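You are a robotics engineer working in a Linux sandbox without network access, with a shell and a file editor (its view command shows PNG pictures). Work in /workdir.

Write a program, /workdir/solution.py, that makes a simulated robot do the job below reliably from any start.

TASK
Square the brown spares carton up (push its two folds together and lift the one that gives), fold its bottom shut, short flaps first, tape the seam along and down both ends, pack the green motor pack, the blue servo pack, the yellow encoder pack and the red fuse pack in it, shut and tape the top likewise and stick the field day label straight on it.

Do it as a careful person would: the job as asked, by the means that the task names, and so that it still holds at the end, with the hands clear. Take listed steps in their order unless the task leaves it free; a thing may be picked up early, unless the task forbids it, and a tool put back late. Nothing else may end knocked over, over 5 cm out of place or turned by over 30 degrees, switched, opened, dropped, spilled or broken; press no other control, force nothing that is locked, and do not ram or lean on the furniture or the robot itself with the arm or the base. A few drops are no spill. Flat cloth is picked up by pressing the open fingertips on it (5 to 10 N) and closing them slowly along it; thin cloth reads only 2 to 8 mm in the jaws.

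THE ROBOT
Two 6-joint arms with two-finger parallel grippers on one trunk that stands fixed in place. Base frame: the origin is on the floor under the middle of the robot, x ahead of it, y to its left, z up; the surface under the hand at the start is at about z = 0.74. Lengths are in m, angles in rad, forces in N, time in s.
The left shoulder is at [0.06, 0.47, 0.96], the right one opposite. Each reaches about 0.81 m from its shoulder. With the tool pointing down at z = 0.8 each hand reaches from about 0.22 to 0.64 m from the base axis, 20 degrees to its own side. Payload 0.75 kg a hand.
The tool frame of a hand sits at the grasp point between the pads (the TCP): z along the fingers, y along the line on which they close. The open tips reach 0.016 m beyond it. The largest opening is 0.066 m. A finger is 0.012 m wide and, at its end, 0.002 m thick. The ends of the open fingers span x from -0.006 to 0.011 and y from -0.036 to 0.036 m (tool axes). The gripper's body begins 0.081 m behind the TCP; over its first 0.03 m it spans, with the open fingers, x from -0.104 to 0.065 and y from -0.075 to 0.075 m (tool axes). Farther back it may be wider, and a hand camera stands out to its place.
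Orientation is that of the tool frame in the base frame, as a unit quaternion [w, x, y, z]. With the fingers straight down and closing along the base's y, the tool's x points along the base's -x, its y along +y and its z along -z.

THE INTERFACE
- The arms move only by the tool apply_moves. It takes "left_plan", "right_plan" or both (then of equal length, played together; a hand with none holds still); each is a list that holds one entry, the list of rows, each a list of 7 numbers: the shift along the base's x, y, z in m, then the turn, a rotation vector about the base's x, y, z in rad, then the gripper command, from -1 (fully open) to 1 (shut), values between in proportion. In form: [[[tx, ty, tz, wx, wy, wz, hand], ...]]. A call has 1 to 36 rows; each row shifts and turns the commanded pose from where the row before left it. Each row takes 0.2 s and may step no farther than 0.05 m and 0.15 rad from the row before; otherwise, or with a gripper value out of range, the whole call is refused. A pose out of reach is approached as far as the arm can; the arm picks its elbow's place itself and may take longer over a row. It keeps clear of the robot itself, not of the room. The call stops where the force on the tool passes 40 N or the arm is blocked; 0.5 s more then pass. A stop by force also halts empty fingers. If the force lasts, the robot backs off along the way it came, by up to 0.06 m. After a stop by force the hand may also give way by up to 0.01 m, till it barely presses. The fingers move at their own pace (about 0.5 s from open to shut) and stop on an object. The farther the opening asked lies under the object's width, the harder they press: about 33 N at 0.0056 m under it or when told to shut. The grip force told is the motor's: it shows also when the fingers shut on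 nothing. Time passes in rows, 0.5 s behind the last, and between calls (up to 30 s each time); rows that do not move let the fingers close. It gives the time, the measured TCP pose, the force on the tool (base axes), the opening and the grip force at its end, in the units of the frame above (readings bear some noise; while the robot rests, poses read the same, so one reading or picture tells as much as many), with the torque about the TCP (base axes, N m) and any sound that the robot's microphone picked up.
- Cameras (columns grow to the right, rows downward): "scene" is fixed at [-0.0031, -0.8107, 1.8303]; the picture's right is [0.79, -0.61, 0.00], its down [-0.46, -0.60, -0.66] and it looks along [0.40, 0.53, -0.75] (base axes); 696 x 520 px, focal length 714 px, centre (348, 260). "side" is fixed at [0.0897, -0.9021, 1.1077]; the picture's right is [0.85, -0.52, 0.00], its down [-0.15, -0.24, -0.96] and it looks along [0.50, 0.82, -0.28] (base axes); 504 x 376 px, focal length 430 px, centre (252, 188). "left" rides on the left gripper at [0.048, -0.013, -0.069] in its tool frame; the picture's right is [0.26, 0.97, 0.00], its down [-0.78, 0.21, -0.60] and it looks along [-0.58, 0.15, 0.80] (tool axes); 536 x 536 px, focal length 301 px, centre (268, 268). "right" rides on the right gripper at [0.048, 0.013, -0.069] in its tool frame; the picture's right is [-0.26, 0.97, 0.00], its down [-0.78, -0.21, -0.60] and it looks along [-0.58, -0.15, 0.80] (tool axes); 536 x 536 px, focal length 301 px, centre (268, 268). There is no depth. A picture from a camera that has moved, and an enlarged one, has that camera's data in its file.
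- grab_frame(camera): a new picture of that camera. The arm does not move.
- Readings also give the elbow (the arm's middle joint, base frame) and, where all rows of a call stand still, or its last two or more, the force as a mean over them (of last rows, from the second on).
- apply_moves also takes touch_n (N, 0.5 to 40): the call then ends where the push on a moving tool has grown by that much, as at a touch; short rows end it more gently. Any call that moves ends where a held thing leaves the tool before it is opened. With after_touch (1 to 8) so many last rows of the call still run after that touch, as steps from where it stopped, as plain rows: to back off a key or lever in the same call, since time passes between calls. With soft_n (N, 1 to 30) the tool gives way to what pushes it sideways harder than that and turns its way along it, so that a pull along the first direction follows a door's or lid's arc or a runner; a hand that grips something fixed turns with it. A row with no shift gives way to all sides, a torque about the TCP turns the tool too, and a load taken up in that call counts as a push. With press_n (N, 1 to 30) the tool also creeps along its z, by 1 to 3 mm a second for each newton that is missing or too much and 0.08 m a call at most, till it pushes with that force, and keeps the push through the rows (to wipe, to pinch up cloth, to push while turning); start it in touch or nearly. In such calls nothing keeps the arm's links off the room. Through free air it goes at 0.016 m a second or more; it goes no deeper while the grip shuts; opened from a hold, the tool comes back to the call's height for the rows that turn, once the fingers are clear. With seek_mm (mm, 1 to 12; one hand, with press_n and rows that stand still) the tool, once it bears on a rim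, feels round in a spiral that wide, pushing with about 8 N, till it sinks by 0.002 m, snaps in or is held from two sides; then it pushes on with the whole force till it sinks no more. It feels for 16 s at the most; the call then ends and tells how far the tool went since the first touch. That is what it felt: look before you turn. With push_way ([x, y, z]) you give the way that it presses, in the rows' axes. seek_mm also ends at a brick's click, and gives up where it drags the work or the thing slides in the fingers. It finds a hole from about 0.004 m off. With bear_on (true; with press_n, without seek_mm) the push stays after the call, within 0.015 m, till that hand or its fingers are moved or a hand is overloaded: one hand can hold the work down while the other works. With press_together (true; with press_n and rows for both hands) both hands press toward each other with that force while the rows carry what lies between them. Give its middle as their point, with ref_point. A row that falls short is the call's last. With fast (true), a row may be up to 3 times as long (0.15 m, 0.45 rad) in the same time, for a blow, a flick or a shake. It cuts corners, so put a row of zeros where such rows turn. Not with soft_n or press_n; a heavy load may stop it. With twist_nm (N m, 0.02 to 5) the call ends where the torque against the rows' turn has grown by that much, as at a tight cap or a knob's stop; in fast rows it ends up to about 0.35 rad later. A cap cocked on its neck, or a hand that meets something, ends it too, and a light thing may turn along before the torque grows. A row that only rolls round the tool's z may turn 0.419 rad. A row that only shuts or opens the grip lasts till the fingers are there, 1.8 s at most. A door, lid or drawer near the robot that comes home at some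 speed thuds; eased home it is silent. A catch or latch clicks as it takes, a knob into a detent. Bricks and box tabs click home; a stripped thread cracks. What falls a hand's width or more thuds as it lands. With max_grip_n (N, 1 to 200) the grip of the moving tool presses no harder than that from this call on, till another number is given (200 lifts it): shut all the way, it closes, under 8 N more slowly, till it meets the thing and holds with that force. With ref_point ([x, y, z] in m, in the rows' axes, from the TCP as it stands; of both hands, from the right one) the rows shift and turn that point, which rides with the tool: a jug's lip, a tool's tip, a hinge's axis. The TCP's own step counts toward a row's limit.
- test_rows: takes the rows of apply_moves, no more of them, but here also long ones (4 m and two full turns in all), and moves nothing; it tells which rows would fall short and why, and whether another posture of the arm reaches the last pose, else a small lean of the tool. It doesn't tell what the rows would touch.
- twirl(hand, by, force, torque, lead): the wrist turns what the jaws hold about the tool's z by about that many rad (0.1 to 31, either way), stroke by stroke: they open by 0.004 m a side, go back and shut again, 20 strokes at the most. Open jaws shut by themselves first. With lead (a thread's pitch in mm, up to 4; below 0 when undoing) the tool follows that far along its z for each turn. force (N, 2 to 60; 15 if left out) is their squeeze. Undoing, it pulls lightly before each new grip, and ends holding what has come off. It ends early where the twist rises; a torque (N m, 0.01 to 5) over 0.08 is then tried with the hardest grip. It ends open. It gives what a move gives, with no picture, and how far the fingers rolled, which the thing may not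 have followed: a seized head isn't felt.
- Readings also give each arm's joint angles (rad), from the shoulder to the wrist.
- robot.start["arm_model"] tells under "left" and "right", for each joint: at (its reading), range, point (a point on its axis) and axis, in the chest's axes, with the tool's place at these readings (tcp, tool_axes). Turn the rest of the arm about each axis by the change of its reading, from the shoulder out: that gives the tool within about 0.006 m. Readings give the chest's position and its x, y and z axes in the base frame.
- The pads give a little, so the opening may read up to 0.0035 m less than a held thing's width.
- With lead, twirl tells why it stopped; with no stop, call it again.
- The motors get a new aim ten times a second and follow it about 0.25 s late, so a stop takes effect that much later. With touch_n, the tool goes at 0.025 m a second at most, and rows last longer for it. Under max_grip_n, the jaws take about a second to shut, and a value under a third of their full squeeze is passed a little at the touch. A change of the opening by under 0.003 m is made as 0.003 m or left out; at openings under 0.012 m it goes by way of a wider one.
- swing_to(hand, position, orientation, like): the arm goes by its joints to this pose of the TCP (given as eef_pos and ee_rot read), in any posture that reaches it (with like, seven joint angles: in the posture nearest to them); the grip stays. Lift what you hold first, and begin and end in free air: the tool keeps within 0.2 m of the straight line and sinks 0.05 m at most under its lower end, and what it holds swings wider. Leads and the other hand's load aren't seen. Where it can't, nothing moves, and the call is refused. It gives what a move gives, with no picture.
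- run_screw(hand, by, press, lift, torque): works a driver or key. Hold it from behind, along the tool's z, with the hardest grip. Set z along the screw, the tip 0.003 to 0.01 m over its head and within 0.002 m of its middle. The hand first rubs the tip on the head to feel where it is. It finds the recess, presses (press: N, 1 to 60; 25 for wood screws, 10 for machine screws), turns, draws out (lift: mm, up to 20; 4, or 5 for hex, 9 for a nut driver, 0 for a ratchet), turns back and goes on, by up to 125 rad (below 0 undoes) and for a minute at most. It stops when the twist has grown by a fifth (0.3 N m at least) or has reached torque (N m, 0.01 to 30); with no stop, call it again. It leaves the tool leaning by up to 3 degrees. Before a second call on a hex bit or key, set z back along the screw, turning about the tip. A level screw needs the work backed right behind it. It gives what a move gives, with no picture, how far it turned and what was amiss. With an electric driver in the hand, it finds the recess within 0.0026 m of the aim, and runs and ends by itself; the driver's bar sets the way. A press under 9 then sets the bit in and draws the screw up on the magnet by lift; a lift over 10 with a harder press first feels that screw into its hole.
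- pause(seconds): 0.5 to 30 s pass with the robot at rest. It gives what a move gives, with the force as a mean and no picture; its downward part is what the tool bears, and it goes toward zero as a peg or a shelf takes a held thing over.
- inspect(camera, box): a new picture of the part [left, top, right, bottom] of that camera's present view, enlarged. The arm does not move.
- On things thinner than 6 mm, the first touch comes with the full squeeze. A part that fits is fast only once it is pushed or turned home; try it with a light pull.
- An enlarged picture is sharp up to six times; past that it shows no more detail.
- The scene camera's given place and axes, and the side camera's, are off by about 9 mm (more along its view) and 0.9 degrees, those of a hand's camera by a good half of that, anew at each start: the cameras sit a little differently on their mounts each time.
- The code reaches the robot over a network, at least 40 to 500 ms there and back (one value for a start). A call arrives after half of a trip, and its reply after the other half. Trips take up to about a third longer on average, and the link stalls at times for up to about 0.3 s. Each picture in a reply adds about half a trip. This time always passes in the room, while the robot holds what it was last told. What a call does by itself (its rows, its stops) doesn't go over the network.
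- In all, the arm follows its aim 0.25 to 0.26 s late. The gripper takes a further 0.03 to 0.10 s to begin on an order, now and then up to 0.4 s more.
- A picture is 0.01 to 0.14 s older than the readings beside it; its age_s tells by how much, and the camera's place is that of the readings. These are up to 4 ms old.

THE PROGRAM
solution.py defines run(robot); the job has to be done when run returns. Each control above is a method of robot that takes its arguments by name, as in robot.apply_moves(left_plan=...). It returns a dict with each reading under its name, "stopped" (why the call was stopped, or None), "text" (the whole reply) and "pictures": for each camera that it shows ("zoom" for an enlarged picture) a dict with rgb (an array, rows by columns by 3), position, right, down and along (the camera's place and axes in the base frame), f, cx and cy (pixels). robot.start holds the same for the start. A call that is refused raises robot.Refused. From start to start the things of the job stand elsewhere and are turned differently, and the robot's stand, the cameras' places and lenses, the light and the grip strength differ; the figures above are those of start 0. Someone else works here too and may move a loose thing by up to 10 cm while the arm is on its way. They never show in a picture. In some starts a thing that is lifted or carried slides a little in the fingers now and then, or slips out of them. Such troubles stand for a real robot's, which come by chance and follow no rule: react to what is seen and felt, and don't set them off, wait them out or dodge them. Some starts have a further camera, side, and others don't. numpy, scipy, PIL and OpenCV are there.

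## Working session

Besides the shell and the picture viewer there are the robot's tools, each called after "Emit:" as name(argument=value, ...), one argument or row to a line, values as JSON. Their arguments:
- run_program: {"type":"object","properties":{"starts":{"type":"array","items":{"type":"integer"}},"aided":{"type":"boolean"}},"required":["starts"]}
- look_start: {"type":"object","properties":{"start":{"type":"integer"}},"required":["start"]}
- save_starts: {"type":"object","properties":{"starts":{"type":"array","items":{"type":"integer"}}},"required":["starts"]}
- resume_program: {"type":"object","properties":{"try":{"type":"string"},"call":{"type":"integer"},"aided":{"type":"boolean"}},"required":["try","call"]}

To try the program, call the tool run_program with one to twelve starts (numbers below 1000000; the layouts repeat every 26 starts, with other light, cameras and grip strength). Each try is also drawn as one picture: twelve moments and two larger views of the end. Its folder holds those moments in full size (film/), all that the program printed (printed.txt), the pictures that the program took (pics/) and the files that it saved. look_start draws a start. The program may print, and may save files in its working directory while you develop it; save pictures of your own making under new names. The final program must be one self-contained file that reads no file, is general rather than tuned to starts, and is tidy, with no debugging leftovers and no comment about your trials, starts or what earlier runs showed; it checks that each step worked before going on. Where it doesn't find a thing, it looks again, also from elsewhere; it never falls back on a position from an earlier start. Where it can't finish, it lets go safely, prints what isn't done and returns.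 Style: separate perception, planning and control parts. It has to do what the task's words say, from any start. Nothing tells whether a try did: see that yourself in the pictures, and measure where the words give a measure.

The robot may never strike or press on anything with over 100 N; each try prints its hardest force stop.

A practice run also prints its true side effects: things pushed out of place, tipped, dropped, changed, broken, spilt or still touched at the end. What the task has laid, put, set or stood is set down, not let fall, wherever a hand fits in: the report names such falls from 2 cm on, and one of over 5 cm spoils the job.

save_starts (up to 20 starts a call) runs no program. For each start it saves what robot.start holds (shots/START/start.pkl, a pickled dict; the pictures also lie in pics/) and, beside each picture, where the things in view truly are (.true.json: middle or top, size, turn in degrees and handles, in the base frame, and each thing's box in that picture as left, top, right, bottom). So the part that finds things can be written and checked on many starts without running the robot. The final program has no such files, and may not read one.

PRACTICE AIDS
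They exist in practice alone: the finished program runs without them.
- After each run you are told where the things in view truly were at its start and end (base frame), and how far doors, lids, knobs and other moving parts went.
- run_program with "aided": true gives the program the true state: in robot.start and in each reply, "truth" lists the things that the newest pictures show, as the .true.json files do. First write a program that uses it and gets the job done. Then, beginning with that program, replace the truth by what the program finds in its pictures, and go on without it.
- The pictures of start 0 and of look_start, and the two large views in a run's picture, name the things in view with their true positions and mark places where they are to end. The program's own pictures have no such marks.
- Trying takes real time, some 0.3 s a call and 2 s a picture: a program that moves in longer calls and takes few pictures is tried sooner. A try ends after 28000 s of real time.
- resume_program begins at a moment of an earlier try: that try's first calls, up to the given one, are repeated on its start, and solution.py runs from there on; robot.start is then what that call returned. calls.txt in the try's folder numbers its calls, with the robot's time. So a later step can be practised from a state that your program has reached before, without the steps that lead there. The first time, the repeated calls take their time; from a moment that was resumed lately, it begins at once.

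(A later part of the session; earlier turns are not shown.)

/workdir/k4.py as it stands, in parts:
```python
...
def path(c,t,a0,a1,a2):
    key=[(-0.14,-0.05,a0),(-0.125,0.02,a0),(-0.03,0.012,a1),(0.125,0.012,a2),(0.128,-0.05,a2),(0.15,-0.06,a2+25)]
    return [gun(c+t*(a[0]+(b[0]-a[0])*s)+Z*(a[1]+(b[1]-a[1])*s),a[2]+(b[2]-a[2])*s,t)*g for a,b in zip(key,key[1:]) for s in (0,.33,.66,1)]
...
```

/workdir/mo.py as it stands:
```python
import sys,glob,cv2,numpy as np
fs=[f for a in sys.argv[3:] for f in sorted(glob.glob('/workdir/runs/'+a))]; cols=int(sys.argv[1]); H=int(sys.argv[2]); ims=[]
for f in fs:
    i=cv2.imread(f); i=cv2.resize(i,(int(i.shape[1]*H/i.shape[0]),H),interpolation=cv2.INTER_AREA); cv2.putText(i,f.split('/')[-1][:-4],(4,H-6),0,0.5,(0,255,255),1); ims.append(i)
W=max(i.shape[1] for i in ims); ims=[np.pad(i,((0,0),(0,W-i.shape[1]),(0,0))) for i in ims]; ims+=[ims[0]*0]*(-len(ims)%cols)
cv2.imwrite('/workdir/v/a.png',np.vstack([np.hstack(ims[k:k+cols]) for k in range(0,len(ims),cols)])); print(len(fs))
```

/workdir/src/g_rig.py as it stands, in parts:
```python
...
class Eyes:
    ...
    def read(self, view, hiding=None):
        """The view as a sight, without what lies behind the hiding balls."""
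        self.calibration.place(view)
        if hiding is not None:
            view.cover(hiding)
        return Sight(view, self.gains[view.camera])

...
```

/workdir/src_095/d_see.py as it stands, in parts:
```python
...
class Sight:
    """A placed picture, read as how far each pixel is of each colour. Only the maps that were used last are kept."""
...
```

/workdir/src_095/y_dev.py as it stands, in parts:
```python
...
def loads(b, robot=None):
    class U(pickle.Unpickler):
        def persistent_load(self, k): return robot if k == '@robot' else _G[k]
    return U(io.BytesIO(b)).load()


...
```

Emit:
resume_program(
  try="095_start8",
  call=226,
  aided=true,
)

```text
start 8: the program ran to its end; ended at 539 s after 49 calls; force stops 0; side effects: none; picture: runs/098_start8/film.png
truly, at the start (base frame, m): brown spares carton middle [0.383, -0.287, 0.742], turned -7.0 degrees; green motor pack middle [0.329, 0.038, 0.76], turned -167.0 degrees; brown spares carton inside top [0.377, -0.331, 0.818], turned -7.0 degrees; blue servo pack middle [0.58, -0.101, 0.757], turned 53.0 degrees; yellow encoder pack middle [0.421, -0.121, 0.759], turned 109.0 degrees; red fuse pack middle [0.402, 0.117, 0.752], turned 161.0 degrees; field day label middle [0.501, 0.013, 0.815], turned -90.0 degrees; brown spares carton left bottom flap middle [0.337, -0.367, 0.748], turned to 0.0 degrees (shut 90.0, open 0.0); brown spares carton front bottom flap middle [0.371, -0.375, 0.742], turned to 0.0 degrees (shut 90.0, open 0.0); brown spares carton left wall middle [0.348, -0.282, 0.748], turned to 2.0 degrees (shut 90.0, open 0.0); brown spares carton back bottom flap middle [0.52, -0.394, 0.751], turned to 0.0 degrees (shut 90.0, open 0.0); brown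 spares carton back wall middle [0.532, -0.306, 0.751], turned to 178.0 degrees (shut 90.0, open 0.0); brown spares carton left top flap middle [0.359, -0.198, 0.748], turned to 0.0 degrees (shut 90.0, open 0.0); brown spares carton right bottom flap middle [0.555, -0.395, 0.744], turned to -0.0 degrees (shut 90.0, open 0.0); brown spares carton front top flap middle [0.394, -0.199, 0.742], turned to 0.0 degrees (shut 90.0, open 0.0); red tape gun middle [0.433, -0.629, 0.769], turned 15.0 degrees
truly, at the end (base frame, m): brown spares carton middle [0.344, -0.219, 0.742], turned -55.0 degrees; green motor pack middle [0.32, 0.22, 0.76], turned -43.0 degrees; brown spares carton inside top [0.307, -0.244, 0.818], turned -55.0 degrees; blue servo pack middle [0.318, 0.36, 0.757], turned 158.0 degrees; yellow encoder pack middle [0.399, 0.283, 0.759], turned -28.0 degrees; red fuse pack middle [0.402, 0.117, 0.752], turned 161.0 degrees; field day label middle [0.501, 0.013, 0.815], turned -90.0 degrees; brown spares carton back bottom flap middle [0.295, -0.305, 0.889], turned to 0.4 degrees (shut 90.0, open 0.0); brown spares carton back wall middle [0.368, -0.254, 0.889], turned to 106.5 degrees (shut 90.0, open 0.0); brown spares carton back top flap middle [0.441, -0.203, 0.89], turned to -1.0 degrees (shut 90.0, open 0.0); brown spares carton left top flap middle [0.361, -0.095, 0.816], turned to -1.1 degrees (shut 90.0, open 0.0); brown spares carton left wall middle [0.292, -0.145, 0.816], turned to 73.5 degrees (shut 90.0, open 0.0); brown spares carton left bottom flap middle [0.222, -0.193, 0.816], turned to -0.0 degrees (shut 90.0, open 0.0); brown spares carton right bottom flap middle [0.351, -0.377, 0.815], turned to 0.0 degrees (shut 90.0, open 0.0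); brown spares carton right wall middle [0.42, -0.328, 0.815], turned to 73.5 degrees (shut 90.0, open 0.0); brown spares carton right top flap middle [0.49, -0.279, 0.815], turned to 0.3 degrees (shut 90.0, open 0.0)
truly, parts that move: brown spares carton left bottom flap turns from 90 (shut) to 0 (open) degrees: 0 at the start, 0 to 0 on the way, -0 at the end; brown spares carton front bottom flap turns from 90 (shut) to 0 (open) degrees: 0 at the start, 0 to 0.2 on the way, 0.2 at the end; brown spares carton left wall turns from 90 (shut) to 0 (open) degrees: 2 at the start, 2 to 135 on the way, 73.5 at the end; brown spares carton back bottom flap turns from 90 (shut) to 0 (open) degrees: 0 at the start, 0 to 0.6 on the way, 0.4 at the end; brown spares carton back wall turns from 90 (shut) to 0 (open) degrees: 178 at the start, 45 to 178 on the way, 106.5 at the end; brown spares carton left top flap turns from 90 (shut) to 0 (open) degrees: 0 at the start, -1.8 to 0.5 on the way, -1.1 at the end; brown spares carton right bottom flap turns from 90 (shut) to 0 (open) degrees: -0 at the start, -0.2 to -0 on the way, 0 at the end; brown spares carton front top flap turns from 90 (shut) to 0 (open) degrees: 0 at the start, -0.1 to 9.2 on the way, 1 at the end
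```

```bash
cd /workdir && python3 mo.py 4 330 "098_start8/s_*"; grep "^# T" runs/098_start8/log.txt | cut -c1-150
```

```text
15
# T  in [0.366, -0.227, 0.818] y-61.0 tNone bb=0 bt=0 bw=88 lb=0 lt=0 lw=91 rb=0 rt=0 rw=91
# T  in [0.366, -0.227, 0.818] y-61.0 tNone bb=0 bt=0 bw=88 lb=0 lt=0 lw=91 rb=0 rt=0 rw=91
# T  in [0.365, -0.229, 0.819] y-61.0 tNone bb=0 bw=89 fb=0 lb=0 lt=0 lw=90 rb=0 rt=0 rw=90
# T  in [0.365, -0.228, 0.899] y-62.0 tNone bb=0 bw=89 fb=0 lb=0 lt=0 lw=90 rb=0 rt=0 rw=90
# T  in [0.369, -0.221, 0.909] y-61.0 tNone bb=0 bw=89 fb=0 lb=0 lt=0 lw=91 rb=0 rt=0 rw=91
# T  in [0.373, -0.211, 0.917] y-60.0 tNone bb=0 bw=89 fb=0 lb=0 lt=0 lw=91 rb=0 rt=0 rw=91
# T  in [0.378, -0.2, 0.924] y-59.0 tNone bb=0 bw=89 fb=0 lb=0 lt=0 lw=91 rb=0 rt=0 rw=91
# T  in [0.385, -0.19, 0.931] y-58.0 tNone bb=0 bw=89 fb=0 lb=0 lt=0 lw=91 rb=0 rt=0 rw=91
# T  in [0.391, -0.177, 0.938] y-57.0 tNone bb=0 bw=89 fb=0 lb=0 lt=0 lw=90 rb=0 rt=0 rw=90
# T  in [0.397, -0.163, 0.942] y-56.0 tNone bb=0 bw=91 fb=0 lb=0 lt=0 lw=88 rb=0 rt=0 rw=88
# T  in [0.391, -0.144, 0.941] y-53.0 tNone bb=0 bw=100 fb=0 lb=0 lt=0 lw=79 rb=0 rt=0 rw=79
# T  in [0.39, -0.137, 0.935] y-50.0 tNone bb=0 bw=100 fb=0 lb=0 lt=0 lw=79 rb=0 rt=0 rw=79
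# T  in [0.384, -0.143, 0.919] y-46.0 tNone bb=0 bw=105 ft=9 lb=0 lt=-1 lw=74 rb=0 rt=0 rw=74
# T  in [0.316, -0.211, 0.874] y-47.0 tNone bb=0 bt=-1 bw=100 ft=1 lt=-1 lw=79 rb=0 rt=0 rw=79
# T  in [0.307, -0.244, 0.818] y-55.0 tNone bb=0 bt=-1 bw=106 lb=0 lt=-1 lw=73 rb=0 rt=0 rw=73
```

View /workdir/v/a.png

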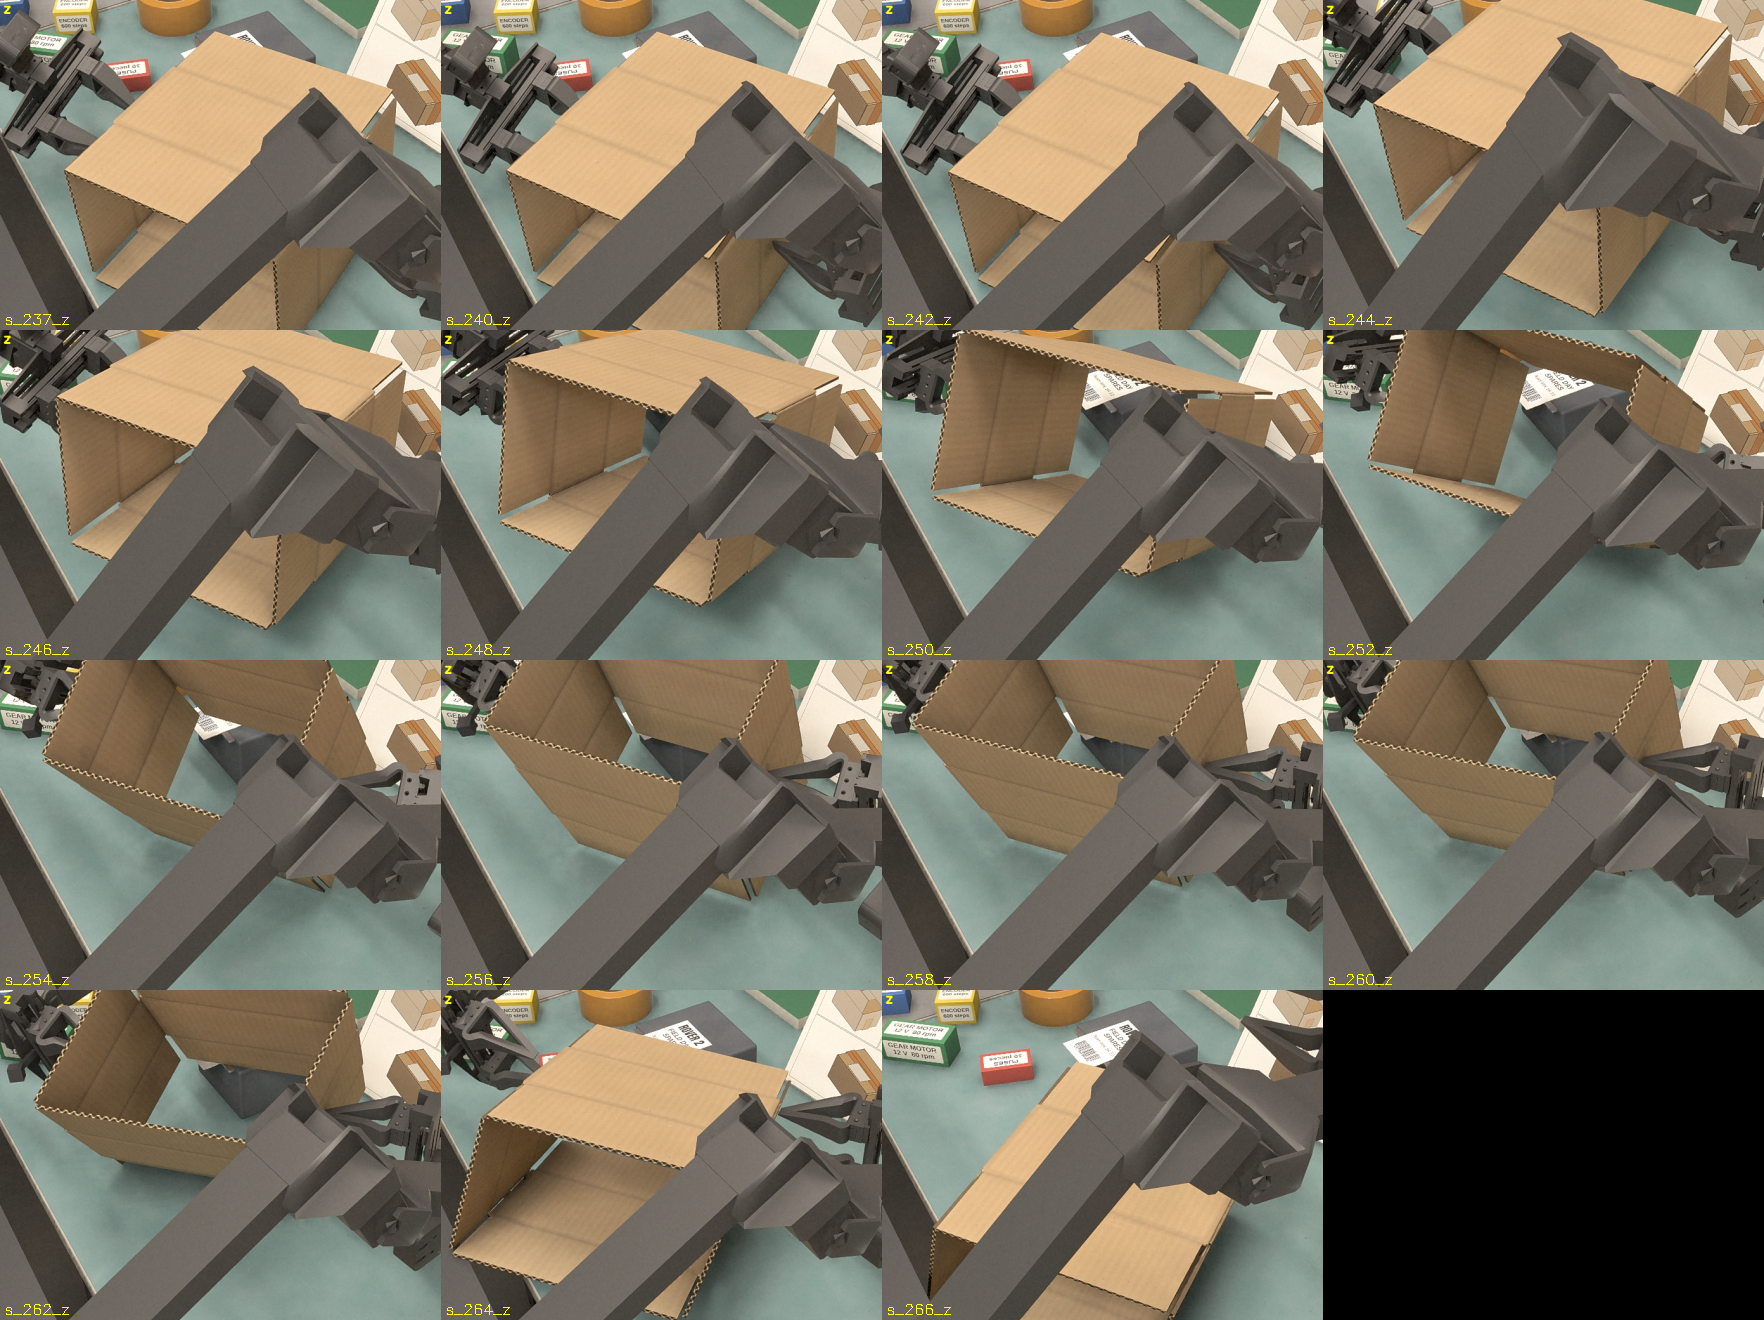

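```bash
cd /workdir && cat src/d_see.py
```

```text
# ======================================================================
# Perception: colours and shapes
# ======================================================================

MAT_COLOUR = vec(112, 140, 139)

# Hue (degrees), its tolerance and the least saturation, in the plane of log(red/green) and log(blue/green).
HUES = {"green": (214, 16, 0.33), "blue": (132, 26, 0.27), "yellow": (275, 12, 0.45), "red": (353, 24, 0.38),
        "brown": (299, 30, 0.17), "orange": (295, 16, 0.62), "mat": (183, 24, 0.09)}


def ramp(values, width):
    return np.clip(0.5 + values / width, 0, 1)


def white_balance(views):
    """The gains that give the mat its usual colour in these pictures of one camera."""
    pixels = np.concatenate([view.rgb[::4, ::4][view.clear[::4, ::4] > 0] for view in views]) + 2.0
    red, blue = np.log(pixels[:, [0, 2]] / pixels[:, [1]]).T
    mat = (np.abs(red + 0.23) < 0.14) & (np.abs(blue) < 0.15) & (pixels[:, 1] > 70)
    return MAT_COLOUR / np.median(pixels[mat], 0) if mat.sum() > 200 else np.ones(3)


class Sight:
    """A placed picture, read as how far each pixel is of each colour. Only the maps that were used last are kept."""

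    def __init__(self, view, gains):
        self.view, self.gains = view, gains.astype(np.float32)

    @functools.lru_cache(10)
    def tones(self):
        """Each pixel's hue, saturation and light."""
        rgb = (cv2.GaussianBlur(self.view.rgb.astype(np.float32), (0, 0), 0.7) + 2) * self.gains
        red, blue = np.log(rgb[..., 0] / rgb[..., 1]), np.log(rgb[..., 2] / rgb[..., 1])
        return np.degrees(np.arctan2(blue, red)), np.hypot(red, blue), rgb.max(2) / float(MAT_COLOUR.max())

    @property
    def saturation(self):
        return self.tones()[1]

    @property
    def light(self):
        return self.tones()[2]

    @functools.lru_cache(20)
    def colour(self, name):
        hues, saturation, light = self.tones()
        if name == "white":
            share = ramp(0.16 - saturation, 0.06) * ramp(light - 1.25, 0.2)
        elif name == "bench":
            share = ramp(0.07 - saturation, 0.03) * ramp(0.3 - np.abs(light - 1.0), 0.1)
        else:
            hue, tolerance, least = HUES[name]
            share = (ramp(tolerance - np.abs(wrap(hues - hue, 360)), 8) * ramp(saturation - least, least / 2)
                     * ramp(light - 0.2, 0.1))
            if name == "mat":
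                share *= ramp(0.42 - saturation, 0.06) * ramp(light - 0.4, 0.1)
        return (share * self.view.clear).astype(np.float32)

    @functools.lru_cache(32)
    def evidence(self, name):
        """From 1 where a thing of this colour shows, to -1 where the table does. Print on it counts half."""
        own, mat = self.colour(name), self.colour("mat")
        if name == "white":
            own = cv2.morphologyEx(own, cv2.MORPH_CLOSE, np.ones((9, 9)))
        elif name in PACKS:
            own = np.maximum(own, 0.5 * enclosed(own > 0.5) * (1 - mat))
        against = np.maximum(np.maximum(mat, 0.5 * self.colour("bench")), 0.25)
        signed = (own - against * np.clip(1 - 2 * own, 0, 1) ** 0.5) * self.view.clear
        return cv2.GaussianBlur(signed.astype(np.float32), (0, 0), 1.3)


def enclosed(mask):
    """The convex hulls of a mask's patches."""
    hulls = np.zeros(mask.shape, np.uint8)
    joined = cv2.morphologyEx(mask.astype(np.uint8), cv2.MORPH_CLOSE, np.ones((5, 5)))
    for outline in cv2.findContours(joined, cv2.RETR_EXTERNAL, cv2.CHAIN_APPROX_SIMPLE)[0]:
        cv2.fillConvexPoly(hulls, cv2.convexHull(outline), 1)
    return hulls


def silhouette(view, pieces):
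    """What convex pieces cover in a picture: the slices of their window and a mask of it."""
    local = [view.pose.inv()(points) for points in pieces]
    outlines = [view.centre + view.f * p[:, :2] / np.maximum(p[:, 2:], 0.004) for p in local if p[:, 2].max() > 0.01]
    every = np.concatenate(outlines or [np.zeros((1, 2))])
    low, high = (np.clip(corner, 0, view.clear.shape[::-1]).astype(int) for corner in (every.min(0), every.max(0) + 2))
    mask = np.zeros((high - low)[::-1], np.uint8)
    if mask.size:
        for outline in outlines:
            cv2.fillConvexPoly(mask, cv2.convexHull(((outline - low) * 16).astype(np.int32)), 1, shift=4)
    return (slice(low[1], high[1]), slice(low[0], high[0])), mask


def covered(sights, pieces, image):
    """The sum over all pictures of image(sight) within the pieces' silhouette."""
    total = 0.0
    for sight in sights:
        window, mask = silhouette(sight.view, pieces)
        if mask.size:
            total += float(np.einsum("ij,ij->", image(sight)[window], mask))
    return total


def share(sights, pieces, image):
    """The mean of image(sight) over the pieces' silhouettes."""
    return covered(sights, pieces, image) / max(covered(sights, pieces, lambda s: s.view.clear.astype(np.float32)), 50)


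def best_sights(sights, pieces, count):
    """The pictures that show most of the pieces."""
    areas = [covered([sight], pieces, lambda s: s.view.clear.astype(np.float32)) for sight in sights]
    return [sights[k] for k in np.argsort(areas)[::-1][:count] if areas[k] > 100]


def climb(score, start, steps, halvings=5):
    """Pattern search for the values with the best score."""
    best, steps = np.array(start, float), np.array(steps, float)
    top = score(best)
    for _ in range(halvings + 1):
        for _ in range(12):
            before = best
            for step in np.diag(steps):
                for trial in (best + step, best - step):
                    if (value := score(trial)) > top:
                        best, top = trial, value
                        break
            if best is before:
                break
            if (value := score(2 * best - before)) > top:
                best, top = 2 * best - before, value
        steps = steps / 2
    return best


def fit_shape(sights, colour, shape, start, steps, count=6):
    """The values for which shape(values), a list of convex pieces, covers the colour best; and how well (0 to 1)."""
    sights = best_sights(sights, shape(start), count)
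    values = climb(lambda v: covered(sights, shape(v), lambda s: s.evidence(colour)), start, steps)
    return values, share(sights, shape(values), lambda s: s.evidence(colour))


# The part of the table that the arms can reach, as a frame and its half sizes.
WORK_AREA = flat_pose(0.48, -0.1, TABLE, 0), 0.28, 0.75


def seen_from_above(sights, points, image):
    """The mean of image(sight) at points over the pictures that show them, and the number of those."""
    total, count = np.zeros(points.shape[:2]), np.zeros(points.shape[:2])
    for sight in sights:
        view = sight.view
        way = view.pose.p - points
        shown = view.sample(points, view.clear) * (way[..., 2] > 0.3 * np.linalg.norm(way, axis=2))
        shown = shown * (way @ view.pose.R[:, 2] < 0)
        total += shown * view.sample(points, image(sight))
        count += shown
    return total / np.maximum(count, 1), count


def likely_places(sights, colour, size, height, count=3, step=0.004):
    """Where a rectangle of this colour may lie at a height over the table: the best (x, y, yaw)."""
    area, half_x, half_y = WORK_AREA
    points = grid(area.shifted(Z * height), half_x, half_y, step)
    mean, shown = seen_from_above(sights, points, lambda s: s.evidence(colour))
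    mean = (mean * shown / (shown + 0.5)).astype(np.float32)
    near = np.minimum(*(np.hypot(points[..., 0] - 0.06, points[..., 1] - y) for y in (0.47, -0.47))) < 0.76
    half = step * round((norm(size[:2]) / 2 + 0.015) / step)
    cells = grid(Pose(), half, half, step)
    yaws, scores = np.radians(np.arange(-90, 90, 7.5)), []
    for yaw in yaws:
        distance = Block(flat_pose(0, 0, 0, yaw), (size[0], size[1], 1)).distance(cells)
        inside, ring = distance < 0, (distance > 0.005) & (distance < 0.015)
        scores.append(cv2.filter2D(mean, -1, inside / inside.sum())
                      - 0.7 * cv2.filter2D(np.maximum(mean, 0), -1, ring / ring.sum()))
    score, turned, places = np.max(scores, 0) * near * (points[..., 0] < 0.7), np.argmax(scores, 0), []
    while len(places) < count and score.max() > 0.1:
        cell = np.unravel_index(score.argmax(), score.shape)
        places.append((*points[cell][:2], yaws[turned[cell]]))
        score[np.linalg.norm(points - points[cell], axis=2) < 0.7 * size[0]] = 0
    return places


# ======================================================================
# Perception: the things. Each finder returns None where the pictures don't show its thing.
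# ======================================================================


def find_pack(sights, name, levels=(TABLE,)):
    """The pack as a block that lies at one of these levels, on whichever face; the block's x is its longer side."""
    a, b, c = PACKS[name]
    found = []
    for level in levels:
        for place in likely_places(sights, name, (a, b), level - TABLE + c / 2, 5):
            near = best_sights(sights, [standing_on(level, (a, b, c), *place).corners()], 5)
            fits = []
            for (size, favour), spun in itertools.product((((a, b, c), 1.0), ((a, c, b), 0.92), ((b, c, a), 0.9)), range(4)):
                values, _ = fit_shape(near, name, lambda v: [standing_on(level, size, *v).corners()],
                                      place + Z * spun * math.pi / 4, (0.006, 0.006, 0.15))
                block = standing_on(level, size, *values)
                fits.append((favour * covered(near, [block.corners()], lambda s: s.evidence(name)), block))
            amount, block = max(fits, key=lambda fit: fit[0])
            quality = share(near, [block.corners()], lambda s: s.evidence(name))
            printed = share(near, [block.corners()], lambda s: s.view.clear * ramp(0.3 - s.saturation, 0.1)
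                            * ramp(s.light - 0.6, 0.2) * (1 - s.colour("mat")))
            if quality > 0.3 and printed > 0.1:
                found.append((amount if len(levels) > 1 else quality, block))
    return max(found, key=lambda fit: fit[0])[1] if found else None


def find_flat_carton(sights):
    """The flat carton. The slits between its upper flaps tell which way round it lies."""
    def fitted(start):
        return fit_shape(sights, "brown", lambda v: Sleeve.flat(*v).pieces(), start, (0.008, 0.008, 0.06), 8)

    for place in likely_places(sights, "brown", (LONG + SHORT, TALL + 2 * FLAP), 0.005, 2, 0.008):
        values, quality = fitted(place)
        if quality > 0.7:
            values = min((values, values + Z * math.pi), key=lambda v: slit_light(sights, Sleeve.flat(*v).frame))
            return Sleeve.flat(*fitted(values)[0])
    return None


def slit_light(sights, frame):
    darkest = []
    for y in (-0.09, 0.09):
        points = grid(frame * Pose((SHORT - LONG / 2, y, 0.01)), 0.012, 0.02, 0.001)
        mean, shown = seen_from_above(sights, points, lambda s: s.light)
        if shown.min() > 0:
            darkest.append(mean.mean(0).min() / np.median(mean))
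    return min(darkest, default=1.0)


def find_sleeve(sights, guess):
    """The lying carton near a guess."""
    def sleeve(v):
        angle = float(np.clip(v[3], FLAT, rad(135)))
        return Sleeve(flat_pose(*v[:2], TABLE, v[2]) * Pose(-X * SHORT / 2 * math.cos(angle)), angle)

    starts = [Sleeve(guess.frame, angle) for angle in (FLAT, rad(35), rad(88))]
    fits = [fit_shape(sights, "brown", lambda v: sleeve(v).pieces(), (*start.middle.p[:2], start.frame.yaw, start.angle),
                      (0.012, 0.012, 0.08, 0.15)) for start in starts]
    values, quality = max(fits, key=lambda fit: covered(sights, sleeve(fit[0]).pieces(), lambda s: s.evidence("brown")))
    return sleeve(values) if quality > 0.6 else None


def find_carton(sights, guess):
    """The standing carton near a guess. Flaps that its outline doesn't show keep about their guessed angles."""
    def carton(v):
        return Carton(flat_pose(*v[:2], TABLE, v[2]), guess.inverted, np.minimum(v[3:], math.pi / 2))

    def fitted(start):
        return fit_shape(sights, "brown", lambda v: carton(v).pieces(), start, (0.012, 0.012, 0.08) + (0.15,) * 4)

    def score(v):
        return covered(sights, carton(v).pieces(), lambda s: s.evidence("brown"))

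    sights = best_sights(sights, guess.pieces(), 6)
    values, quality = fitted((*guess.frame.p[:2], guess.frame.yaw, *guess.flaps))
    for flap in np.eye(7)[3:]:
        trial = max((values + flap * (rad(angle) - values) for angle in range(-90, 91, 20)), key=score)
        if score(trial) > 1.01 * score(values):
            values, quality = fitted(trial)
    return carton(values) if quality > 0.6 else None


def find_gun(sights):
    """The tape gun on the table, whichever way up, from its red handle and the roll of tape beside it."""
    @functools.cache
    def reel(sight):
        """The bright side plate, which mirrors the table, may hide a part of the roll."""
        return np.maximum(np.maximum(sight.evidence("orange"), sight.evidence("red")), -0.25)

    def score(gun):
        return 2 * covered(near, [gun.handle.corners()], lambda s: s.evidence("red")) + covered(near, [gun.roll()], reel)

    def fitted(rest, x, y, yaw):
        """The gun that fits best near one whose handle is at this place, if a roll shows there."""
        def gun(v):
            return Gun(flat_pose(*v[:2], TABLE, v[2]) * rest)

        values = vec(x, y, yaw) - gun((0, 0, yaw)).handle.pose.p * (1, 1, 0)
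        if share(near, [gun(values).roll()], lambda s: s.colour("orange")) < 0.15:
            return None
        values = climb(lambda v: score(gun(v)), values, (0.008, 0.008, 0.08), 3)
        if gun(values).up > 0:
            values = fit_shape(near, "red", lambda v: gun(v).pieces(), values, (0.004, 0.004, 0.05))[0]
        return gun(values)

    found = []
    for x, y, yaw in likely_places(sights, "red", (0.12, 0.026), 0.036, 5):
        near = best_sights(sights, [drum(Pose((x, y, TABLE)), 0, 0, 0.12, 0.02, 0.04)], 6)
        guns = [gun for rest in GUN_RESTS for k in (0, math.pi) if (gun := fitted(rest, x, y, yaw + k))]
        for gun in sorted(guns, key=score)[-1:]:
            if share(near, [gun.handle.corners()], lambda s: s.evidence("red")) > 0.5 and share(near, [gun.roll()], reel) > 0.25:
                found.append((score(gun), gun))
    return max(found, key=lambda fit: fit[0])[1] if found else None


def find_held_gun(sights, guess):
    """The tape gun in the hand near a guess. It can tip and slide only along the faces that the jaws hold."""
    def gun(v):
        return Gun(guess.frame * Pose((v[0], 0, v[1]), turn(Y, v[2])))

    def score(v):
        return (covered(sights, gun(v).pieces(), lambda s: s.evidence("red"))
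                + covered(sights, [gun(v).roll()], lambda s: s.evidence("orange")))

    found = gun(max((climb(score, (0, 0, tip), (0.004, 0.004, 0.03)) for tip in (-0.12, 0, 0.12)), key=score))
    return found if share(sights, found.pieces(), lambda s: s.colour("red")) > 0.25 else None


def find_feeder(sights):
    """The feeder with its label; its dark top shows beyond the label's stuck end."""
    level = TABLE + FEEDER_HEIGHT
    found = []
    for place in likely_places(sights, "white", LABEL, FEEDER_HEIGHT, 5):
        (x, y, yaw), quality = fit_shape(sights, "white", lambda v: [standing_on(level, LABEL, *v).corners()], place,
                                         (0.004, 0.004, 0.08))
        for frame in (flat_pose(x, y, level, yaw + k) for k in (0, math.pi)):
            beyond = grid(frame * Pose((0.068, 0, 0)), 0.012, 0.025, 0.004)
            dark = seen_from_above(sights, beyond, lambda s: ramp(0.7 - s.light, 0.2))[0].mean()
            if quality > 0.45 and dark > 0.6:
                found.append((quality + dark, Feeder(frame)))
    return max(found, key=lambda fit: fit[0])[1] if found else None


def find_label(sights, place):
    """The frame of the label on the carton, near its place."""
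    def frame(v):
        return place * flat_pose(*v[:2], 0, v[2])

    values, quality = fit_shape(sights, "white", lambda v: [Block(frame(v), LABEL).corners()], (0, 0, 0), (0.012, 0.012, 0.1))
    return frame(values) if quality > 0.4 else None


def tape_shown(sight, carton, side):
    """Whether tape, which is of a fuller colour than the card beside it, covers one half of the seam and its end."""
    stations = [(y, 0) for y in (0.01, 0.04, 0.07, 0.1)] + [(END, -0.015), (END, -0.03)]
    points = carton.frame([[(x, SIGN[side] * y, carton.top + z) for x in (-0.056, -0.048, -0.006, 0.006, 0.048, 0.056)]
                           for y, z in stations])
    fullness = sight.view.sample(points, cv2.blur(sight.saturation, (5, 5)))
    fullness[sight.view.sample(points, sight.view.clear) == 0] = np.nan
    return bool((np.fmin(*fullness[:, 2:4].T) - np.fmin.reduce(fullness[:, [0, 1, 4, 5]], 1) > 0.15).all())


def shown_in_place(sights, colour, thing):
    """Whether the pictures show a thing where it is taken to be, and no better anywhere near by."""
    pivot = Pose(middle(thing))
    pieces = [pivot.inv()(piece) for piece in thing.pieces()]

    def shape(v):
        return [(pivot * flat_pose(*v[:2], 0, v[2]))(piece) for piece in pieces]

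    near = best_sights(sights, thing.pieces(), 3)
    best = fit_shape(near, colour, shape, (0, 0, 0), (0.02, 0.02, 0.1))[1]
    return share(near, thing.pieces(), lambda s: s.evidence(colour)) > max(0.3, best - 0.12)


def table_edge(sights):
    """The x of the table's front edge."""
    points = grid(flat_pose(0.32, -0.1, TABLE, 0), 0.14, 0.35, 0.002)
    mat = seen_from_above(sights, points, lambda s: s.colour("mat"))[0] > 0.3
    return float(np.percentile(points[0, mat.argmax(1), 0][mat.any(1)], 30))


def clutter(sights, edge, known, step=0.01):
    """Points that fill whatever stands on the table besides the known blocks: the room that no picture sees through."""
    area, half_x, half_y = WORK_AREA
    ground = grid(area, half_x, half_y, step / 2)
    bare = seen_from_above(sights, ground, lambda s: np.maximum(s.colour("mat"), s.colour("bench")))[0]
    taken = (bare < 0.3) & (ground[..., 0] > edge + 0.012)
    for block in known:
        level = np.dstack([ground[..., :2], np.full(taken.shape, block.pose.p[2])])
        taken &= block.distance(level) > 0.012 + 0.3 * block.size[2]
    taken = cv2.morphologyEx(taken.astype(np.uint8), cv2.MORPH_OPEN, np.ones((2, 2)))

    @functools.cache
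    def clear_through(sight):
        """How sure it is that the table shows, in per cent."""
        pixels = np.dstack(np.meshgrid(*map(np.arange, sight.light.shape[::-1])))
        cells = (sight.view.on_level(pixels, TABLE) - ground[0, 0])[..., :2] * (1, -1) / (step / 2)
        behind = cv2.remap(bare, cells.astype(np.float32), None, cv2.INTER_NEAREST) > 0.5
        return (100 * (sight.colour("mat") > 0.85) + 30 * sight.colour("bench") * behind).astype(np.uint8)

    columns, points = ground[::2, ::2][taken[::2, ::2] > 0][None], []
    for height in np.arange(0, 0.28, step):
        if columns.size:
            points.append(columns[0] + Z * height)
            through, count = seen_from_above(sights, columns + Z * (height + step), clear_through)
            columns = columns[:, (count * through)[0] < 80]
    return np.concatenate(points or [np.zeros((1, 3))])
```

```bash
cd /workdir && sed -n '1,60p' src/c_view.py; cat t25.py st.py
```

```text
# ======================================================================
# Perception: pictures and their cameras
# ======================================================================

# A finger as its own camera sees it, in the tool frame with the jaws shut.
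FINGER_OUTLINE = np.array([(x, y, z) for z, xs, ys in ((0.018, (-0.006, 0.012), (-0.002, 0.005)),
                                                       (-0.05, (-0.03, 0.026), (-0.002, 0.034)))
                           for x in xs for y in ys])
TIP_CORNERS = np.array([(0.0085, 0.033, 0.016), (0.0085, -0.033, 0.016)])  # of the open fingers


class View:
    """A picture with its camera: pose has x to the picture's right, y down and z along the view."""

    def __init__(self, picture, camera, arm=None):
        self.rgb = np.ascontiguousarray(picture["rgb"], np.uint8)
        self.camera = camera
        self.f = float(picture["f"])
        self.centre = vec(picture["cx"], picture["cy"]) - 0.5
        self.pose = self.given = Pose(picture["position"], axes_zx(picture["along"], picture["right"]))
        self.clear = np.ones(self.rgb.shape[:2], np.uint8)
        if arm is not None:
            self.read, self.mount = arm.read, arm.reported.inv() * self.given
            for sign in (1, -1):
                finger = arm.reported((FINGER_OUTLINE + Y * arm.gap / 2) * vec(1, sign, 1))
                cv2.fillConvexPoly(self.clear, cv2.convexHull(self.project(finger).astype(np.int32)), 0)
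            dark = cv2.blur(self.rgb.max(2), (3, 3)) < 70
            self.clear[dark & (cv2.erode(self.clear, np.ones((61, 61))) == 0)] = 0

    def cover(self, balls):
        """Leave out what lies behind these balls (x, y, z, radius)."""
        depths = self.pose.inv()(balls[:, :3])[:, 2]
        for pixel, radius, depth in zip(self.project(balls[:, :3]), balls[:, 3], depths):
            if depth > 0.1:
                cv2.circle(self.clear, tuple(map(int, pixel)), int(self.f * (radius + 0.01) / depth), 0, -1)

    def project(self, points):
        local = self.pose.inv()(points)
        return self.centre + self.f * local[..., :2] / np.maximum(local[..., 2:], 1e-3)

    def rays(self, pixels):
        """Directions through pixels, in the camera's axes."""
        flat = (np.asarray(pixels, float) - self.centre) / self.f
        return np.concatenate([flat, np.ones(flat.shape[:-1] + (1,))], -1)

    def on_level(self, pixels, z):
        rays = self.rays(pixels) @ self.pose.R.T
        return self.pose.p + rays * (z - self.pose.p[2]) / rays[..., 2:]

    def sample(self, points, image=None):
        """The picture's values where it shows these points (an array of rows by columns by 3)."""
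        pixels = self.project(points).astype(np.float32)
        return cv2.remap(self.rgb if image is None else image, pixels, None, cv2.INTER_LINEAR)


def grid(frame, half_x, half_y, step):
    """Points on a frame's xy plane, laid out as a picture: x to the right, y upward."""
    x, y = np.meshgrid(np.arange(-half_x, half_x + step / 2, step), np.arange(half_y, -half_y - step / 2, -step))
exec(open('lib.py').read())
import sys
ims=[]
for fn in sys.argv[1:]:
    f,=glob.glob('runs/%s/f_%03d_*.pkl'%(fn.split(':')[0],int(fn.split(':')[1])))[-1:]
    V,a,r=loads(open(f,'rb').read())
    for v,g in V:
        im=(255*(v.rgb/255.)**0.75).astype(np.uint8)
        if r is not None:
            for p in r.pieces()+([r.roll()] if isinstance(r,Gun) else []):
                cv2.polylines(im,[cv2.convexHull(v.project(p).round().astype(np.int32))],True,(255,0,255),1)
        cv2.putText(im,fn.split(':')[1]+v.camera,(5,20),0,0.7,(255,255,0),2); ims.append(cv2.resize(im,(int(im.shape[1]*400/im.shape[0]),400),interpolation=cv2.INTER_AREA))
out(ims,cols=min(len(ims),4))
exec(open('lib.py').read())
import sys,time
class Refused(Exception): pass
def state(s):
    fn,=glob.glob('/workdir/runs/%s/state_*_%s.pkl'%tuple(s.split(':')))
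    return loads(open(fn,'rb').read())[1]
```

```bash
cd /workdir && cat > cds.py <<'E'
exec(open('lib.py').read())
import re
def dataset(pats=('085','091','092','093','094','095')):
    D=[]
    for p in pats:
        for d in sorted(glob.glob('runs/%s_start*'%p)):
            if not os.path.exists(d+'/log.txt'): continue
            n=0
            for l in open(d+'/log.txt'):
                if l[0].isdigit(): n=int(l.split()[0])
                elif l.startswith('# find_carton') and 'TRUE in' in l:
                    f='%s/f_%03d_find_carton.pkl'%(d,n)
                    if not os.path.exists(f): continue
                    T={k:int(v) for k,v in re.findall(r' (\w\w)=(-?\d+)',l)}
                    pos=json.loads(re.search(r'TRUE in (\[.*?\])',l).group(1)); yaw=float(re.search(r'\] y(-?[\d.]+)',l).group(1))
                    D.append((f,T,pos,yaw))
    return D
def truth_flaps(T,inv):
    return np.array([T.get(k,np.nan) for k in (('lb','rb','bb','fb') if inv else ('lt','rt','ft','bt'))],float)
def load(f):
    V,a,r=loads(open(f,'rb').read()); return [Sight(v,g) for v,g in V],a[0],r
if __name__=='__main__':
    D=dataset(); print(len(D))
    for f,T,pos,yaw in D:
        S,g,r=load(f)
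        if r is None: print(f,None); continue
        t=np.minimum(truth_flaps(T,g.inverted),90); e=np.degrees(r.flaps)-t
        if np.nanmax(np.abs(e),initial=0)>12: print(f[5:-16],len(S),'guess',np.degrees(g.flaps).round(),'fit',np.degrees(r.flaps).round(),'true',t)
E
python3 cds.py | cut -c1-170
```

```text
238
085_start0/f_187 2 guess [0. 0. 0. 0.] fit [24.  4.  1.  1.] true [0. 0. 0. 0.]
085_start0/f_234 2 guess [90. 90.  1.  1.] fit [73.  4.  9. 86.] true [87. nan nan 10.]
085_start1/f_227 2 guess [90. 90. 52. 52.] fit [90. 90. 54. 67.] true [90. 88. 52. 52.]
085_start2/f_191 2 guess [90. 90.  0. -2.] fit [ 90.  90.   0. -16.] true [89. 83.  0.  0.]
085_start2/f_211 2 guess [90. 90. 52. 52.] fit [90. 90. 54. 66.] true [89. 87. 52. 52.]
085_start2/f_472 1 guess [ -5.   2. -67. -67.] fit [ -5. -13. -69. -65.] true [  0.   0. -68. -65.]
085_start2/f_510 1 guess [ -5. -13. -69. -65.] fit [ -5. -25. -69. -66.] true [  0.   0. -68. -65.]
085_start2/f_548 1 guess [ -5. -25. -69. -66.] fit [ -5. -22. -69. -66.] true [  0.   0. -68. -65.]
085_start2/f_585 1 guess [ -5. -22. -69. -66.] fit [ -5. -26. -68. -66.] true [  0.   0. -68. -65.]
085_start3/f_393 2 guess [0. 0. 0. 0.] fit [26.  2.  2.  1.] true [0. 0. 1. 0.]
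085_start3/f_413 2 guess [ 26.   2. -60. -60.] fit [ 30.   0. -74. -74.] true [  0.   0. -70. -66.]
085_start3/f_436 2 guess [ 30.   0. -74. -74.] fit [ 30.   1. -72. -73.] true [  0.   0. -70. -66.]
085_start3/f_477 2 guess [ 30.   1. -72. -73.] fit [ 30.  -0. -74. -71.] true [  0.   0. -70. -66.]
085_start3/f_517 2 guess [ 30.  -0. -74. -71.] fit [ 30.   1. -75. -73.] true [  0.   0. -70. -66.]
085_start3/f_557 2 guess [ 30.   1. -75. -73.] fit [ 30.   0. -73. -72.] true [  0.   0. -70. -66.]
085_start4/f_359 2 guess [90. 90. 90. 90.] fit [77. 80. 83. 85.] true [90. 90. 90. 90.]
085_start4/f_431 2 guess [ 10.   3. -60. -60.] fit [ 22.   1. -69. -69.] true [  0.   0. -71. -67.]
085_start4/f_455 2 guess [ 22.   1. -69. -69.] fit [ 31.   1. -70. -70.] true [  0.   0. -71. -67.]
085_start4/f_494 2 guess [ 31.   1. -70. -70.] fit [ 24.   1. -67. -69.] true [  0.   0. -71. -67.]
085_start4/f_532 2 guess [ 24.   1. -67. -69.] fit [ 26.   1. -70. -68.] true [  0.   0. -71. -67.]
085_start4/f_570 2 guess [ 26.   1. -70. -68.] fit [ 23.   1. -69. -69.] true [  0.   0. -71. -67.]
085_start4/f_637 2 guess [ 90.  90. -69. -69.] fit [ -1.   9.   5. -60.] true [82. nan nan -8.]
085_start4/f_659 2 guess [ -1.   9.   5. -60.] fit [  4.  20. -10.   1.] true [82. nan nan -8.]
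085_start5/f_286 2 guess [90. 90. 52. 52.] fit [56. 33. 16. 53.] true [88. 86. 16. 42.]
085_start5/f_310 2 guess [56. 33. 16. 53.] fit [56. 35. 14. 69.] true [88. 86. 14. 42.]
085_start5/f_330 2 guess [56. 35. 52. 52.] fit [56. 27. 15. 50.] true [88. 86. 15. 42.]
085_start5/f_354 2 guess [56. 27. 15. 50.] fit [65. 38. 13. 69.] true [88. 85. 13. 42.]
085_start5/f_374 2 guess [65. 38. 52. 52.] fit [35. 42. 14. 43.] true [88. 85. 13. 42.]
085_start5/f_398 2 guess [35. 42. 14. 43.] fit [64. 36. 12. 68.] true [88. 85. 13. 41.]
085_start5/f_418 2 guess [64. 36. 52. 52.] fit [39. 44. 13. 54.] true [88. 85. 14. 42.]
085_start5/f_442 2 guess [39. 44. 13. 54.] fit [57. 37. 12. 64.] true [88. 84. 12. 41.]
085_start5/f_462 2 guess [57. 37. 52. 52.] fit [57. 43. 13. 53.] true [88. 85. 14. 42.]
085_start6/f_333 2 guess [90. 90. 90. 90.] fit [90. 90. 83. 70.] true [90. 90. 90. 90.]
085_start7/f_213 2 guess [90. 90. -1.  2.] fit [ 90.  90.  -2. -17.] true [90. 90. -1.  1.]
085_start7/f_232 2 guess [90. 90. 52. 52.] fit [90. 90. 54. 68.] true [89. 88. 52. 52.]
085_start7/f_495 2 guess [ -6.   1. -69. -69.] fit [-17.   1. -70. -71.] true [  0.   0. -68. -66.]
085_start9/f_373 2 guess [0. 0. 0. 0.] fit [20.  1.  2. -3.] true [0. 0. 1. 0.]
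085_start9/f_393 2 guess [ 20.   1. -60. -60.] fit [ 29.  -1. -70. -70.] true [  0.   0. -72. -65.]
085_start9/f_415 2 guess [ 29.  -1. -70. -70.] fit [ 29.  -1. -72. -72.] true [  0.   0. -72. -65.]
085_start9/f_455 2 guess [ 29.  -1. -72. -72.] fit [ 27.  -0. -69. -67.] true [  0.   0. -72. -65.]
085_start9/f_474 2 guess [ 27.  -0. -69. -67.] fit [ 23.  -0. -69. -69.] true [  0.   0. -72. -65.]
085_start9/f_545 2 guess [ 23.  -0. -69. -69.] fit [ 26.  -1. -69. -67.] true [  0.   0. -72. -65.]
085_start9/f_585 2 guess [ 26.  -1. -69. -67.] fit [ 26.   0. -70. -70.] true [  0.   0. -72. -65.]
085_start9/f_656 2 guess [90. 90. 52. 52.] fit [48. 53. -2.  6.] true [90. 90.  0.  6.]
085_start9/f_680 2 guess [48. 53. -2.  6.] fit [24. 52. -1.  7.] true [90. 90.  0.  6.]
085_start9/f_700 2 guess [24. 52. 52. 52.] fit [24. 80. 39. 40.] true [90. 90. 39. 43.]
085_start9/f_721 2 guess [24. 80. 39. 40.] fit [15. 90. 41. 90.] true [90. 90. 38. 43.]
091_start0/f_192 2 guess [24.  4.  1.  1.] fit [24.  3.  1.  2.] true [0. 0. 0. 0.]
091_start0/f_283 2 guess [90. 90. 48. 48.] fit [84. 86. 57. 65.] true [90. 90. 53. 53.]
095_start10/f_274 2 guess [-10.   0. -16. -12.] fit [ 24.  69. -18. -12.] true [ 77.  70. -13.  -9.]
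095_start10/f_293 2 guess [ 24.  69. -18. -12.] fit [ 24.  69. -15. -10.] true [ 76.  70. -13.  -9.]
095_start10/f_315 2 guess [ 24.  69. -17. -17.] fit [ 22.  69. -16. -13.] true [ 76.  70. -15. -11.]
095_start10/f_376 2 guess [90. 90. 13. 36.] fit [90. 74. 13. 36.] true [90. 90. 14. 39.]
095_start10/f_383 2 guess [90. 74. 13. 36.] fit [48. 73. 13. 36.] true [90. 90. 14. 39.]
095_start11/f_174 2 guess [1. 3. 0. 2.] fit [27.  3.  1.  2.] true [0. 0. 0. 0.]
095_start11/f_272 2 guess [90. 90. 53. 53.] fit [90. 90. 52. 90.] true [90. 90. 52. 52.]
095_start11/f_336 2 guess [90. 90. 90. 90.] fit [90. 90. 88. 67.] true [90. 90. 90. 90.]
095_start11/f_365 2 guess [0. 0. 0. 0.] fit [26.  3.  3.  0.] true [0. 0. 1. 0.]
095_start11/f_590 2 guess [ -9.   1. -54. -50.] fit [-18.  53. -53. -50.] true [ 75.  71. -52. -48.]
095_start12/f_189 2 guess [0. 0. 0. 0.] fit [26.  2.  1.  1.] true [0. 0. 0. 0.]
095_start12/f_194 2 guess [26.  2.  1.  1.] fit [26.  2.  1.  3.] true [0. 0. 0. 0.]
095_start12/f_215 2 guess [ 26.   2. -17. -17.] fit [ 17.   3. -14. -11.] true [  0.   0. -15. -11.]
095_start12/f_292 2 guess [86. 86. 57. 64.] fit [86. 86. 55. 65.] true [90. 90. 52. 52.]
095_start12/f_355 2 guess [90. 90. 90. 90.] fit [90. 90. 88. 68.] true [90. 90. 90. 90.]
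095_start12/f_583 2 guess [  4.  -1. -62. -52.] fit [ 20.   1. -57. -50.] true [  1.   0. -53. -48.]
095_start13/f_569 2 guess [ 90.  90. -17. -11.] fit [90. 90. 17. 90.] true [90. 90. 17. 51.]
095_start13/f_576 2 guess [90. 90. 17. 90.] fit [90. 81. 17. 90.] true [90. 90. 17. 51.]
095_start14/f_293 2 guess [ -6.   5. -17. -17.] fit [-10.   6. -13.   4.] true [  0.   0. -13.  -9.]
095_start14/f_502 2 guess [90. 81. 15. 53.] fit [90. 89. 13. 90.] true [90. 90. 15. 51.]
095_start14/f_522 2 guess [90. 89. 13. 90.] fit [90. 89. 15. 90.] true [90. 90. 15. 51.]
095_start15/f_282 2 guess [  2.   3. -17. -17.] fit [  2.   4. -13.  25.] true [  0.   0. -13.  -9.]
095_start15/f_290 2 guess [  2.   4. -13.  25.] fit [ 19.   6. -14.  50.] true [  0.   0. -13.  -9.]
095_start15/f_310 2 guess [ 19.   6. -17. -17.] fit [-15.   5. -16. -22.] true [  0.   0. -16. -11.]
095_start15/f_388 2 guess [90. 86. 54. 58.] fit [81. 84. 52. 65.] true [90. 90. 52. 52.]
095_start15/f_450 2 guess [90. 90. 90. 90.] fit [81. 90. 82. 65.] true [90. 90. 90. 90.]
095_start15/f_505 2 guess [  2.   3. -51. -51.] fit [ 17.   2. -52. -54.] true [  1.   0. -54. -50.]
095_start16/f_165 2 guess [0. 0. 0. 0.] fit [19.  4. -2. -2.] true [0. 0. 0. 0.]
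095_start16/f_170 2 guess [19.  4. -2. -2.] fit [28.  4. -2. -2.] true [0. 0. 0. 0.]
095_start16/f_191 2 guess [ 28.   4. -17. -17.] fit [ 21.   4. -15.  -2.] true [  0.   0. -13.  -8.]
095_start16/f_251 2 guess [90. 90.  8. 23.] fit [90. 90. 10.  3.] true [90. 90. 10. 20.]
095_start16/f_258 2 guess [90. 90. 10.  3.] fit [90. 90. 10.  4.] true [90. 90. 10. 20.]
095_start16/f_265 2 guess [90. 90. 10.  4.] fit [90. 90. 10.  5.] true [90. 90. 10. 20.]
095_start8/f_251 2 guess [0. 0. 0. 0.] fit [ 34.   6.   8. -31.] true [ 0.  0.  0. nan]
095_start8/f_256 2 guess [ 34.   6.   8. -31.] fit [-126.  -59.  -79.    3.] true [0. 0. 0. 0.]
095_start8/f_263 2 guess [-126.  -59.  -79.    3.] fit [-140.  -48.  -85.  -29.] true [0. 0. 0. 0.]
095_start8/f_270 2 guess [-140.  -48.  -85.  -29.] fit [-138.  -46.  -90.  -21.] true [0. 0. 0. 0.]
095_start8/f_277 2 guess [-138.  -46.  -90.  -21.] fit [-137.  -46.  -90.  -22.] true [0. 0. 0. 0.]
095_start8/f_284 2 guess [-137.  -46.  -90.  -22.] fit [-137.  -47.  -87.  -24.] true [0. 0. 0. 0.]
```

```bash
cd /workdir && python3 t25.py 095_start15:282 095_start14:502 095_start10:274 095_start11:590 095_start12:189 095_start11:272
```

```text
(no output)
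```

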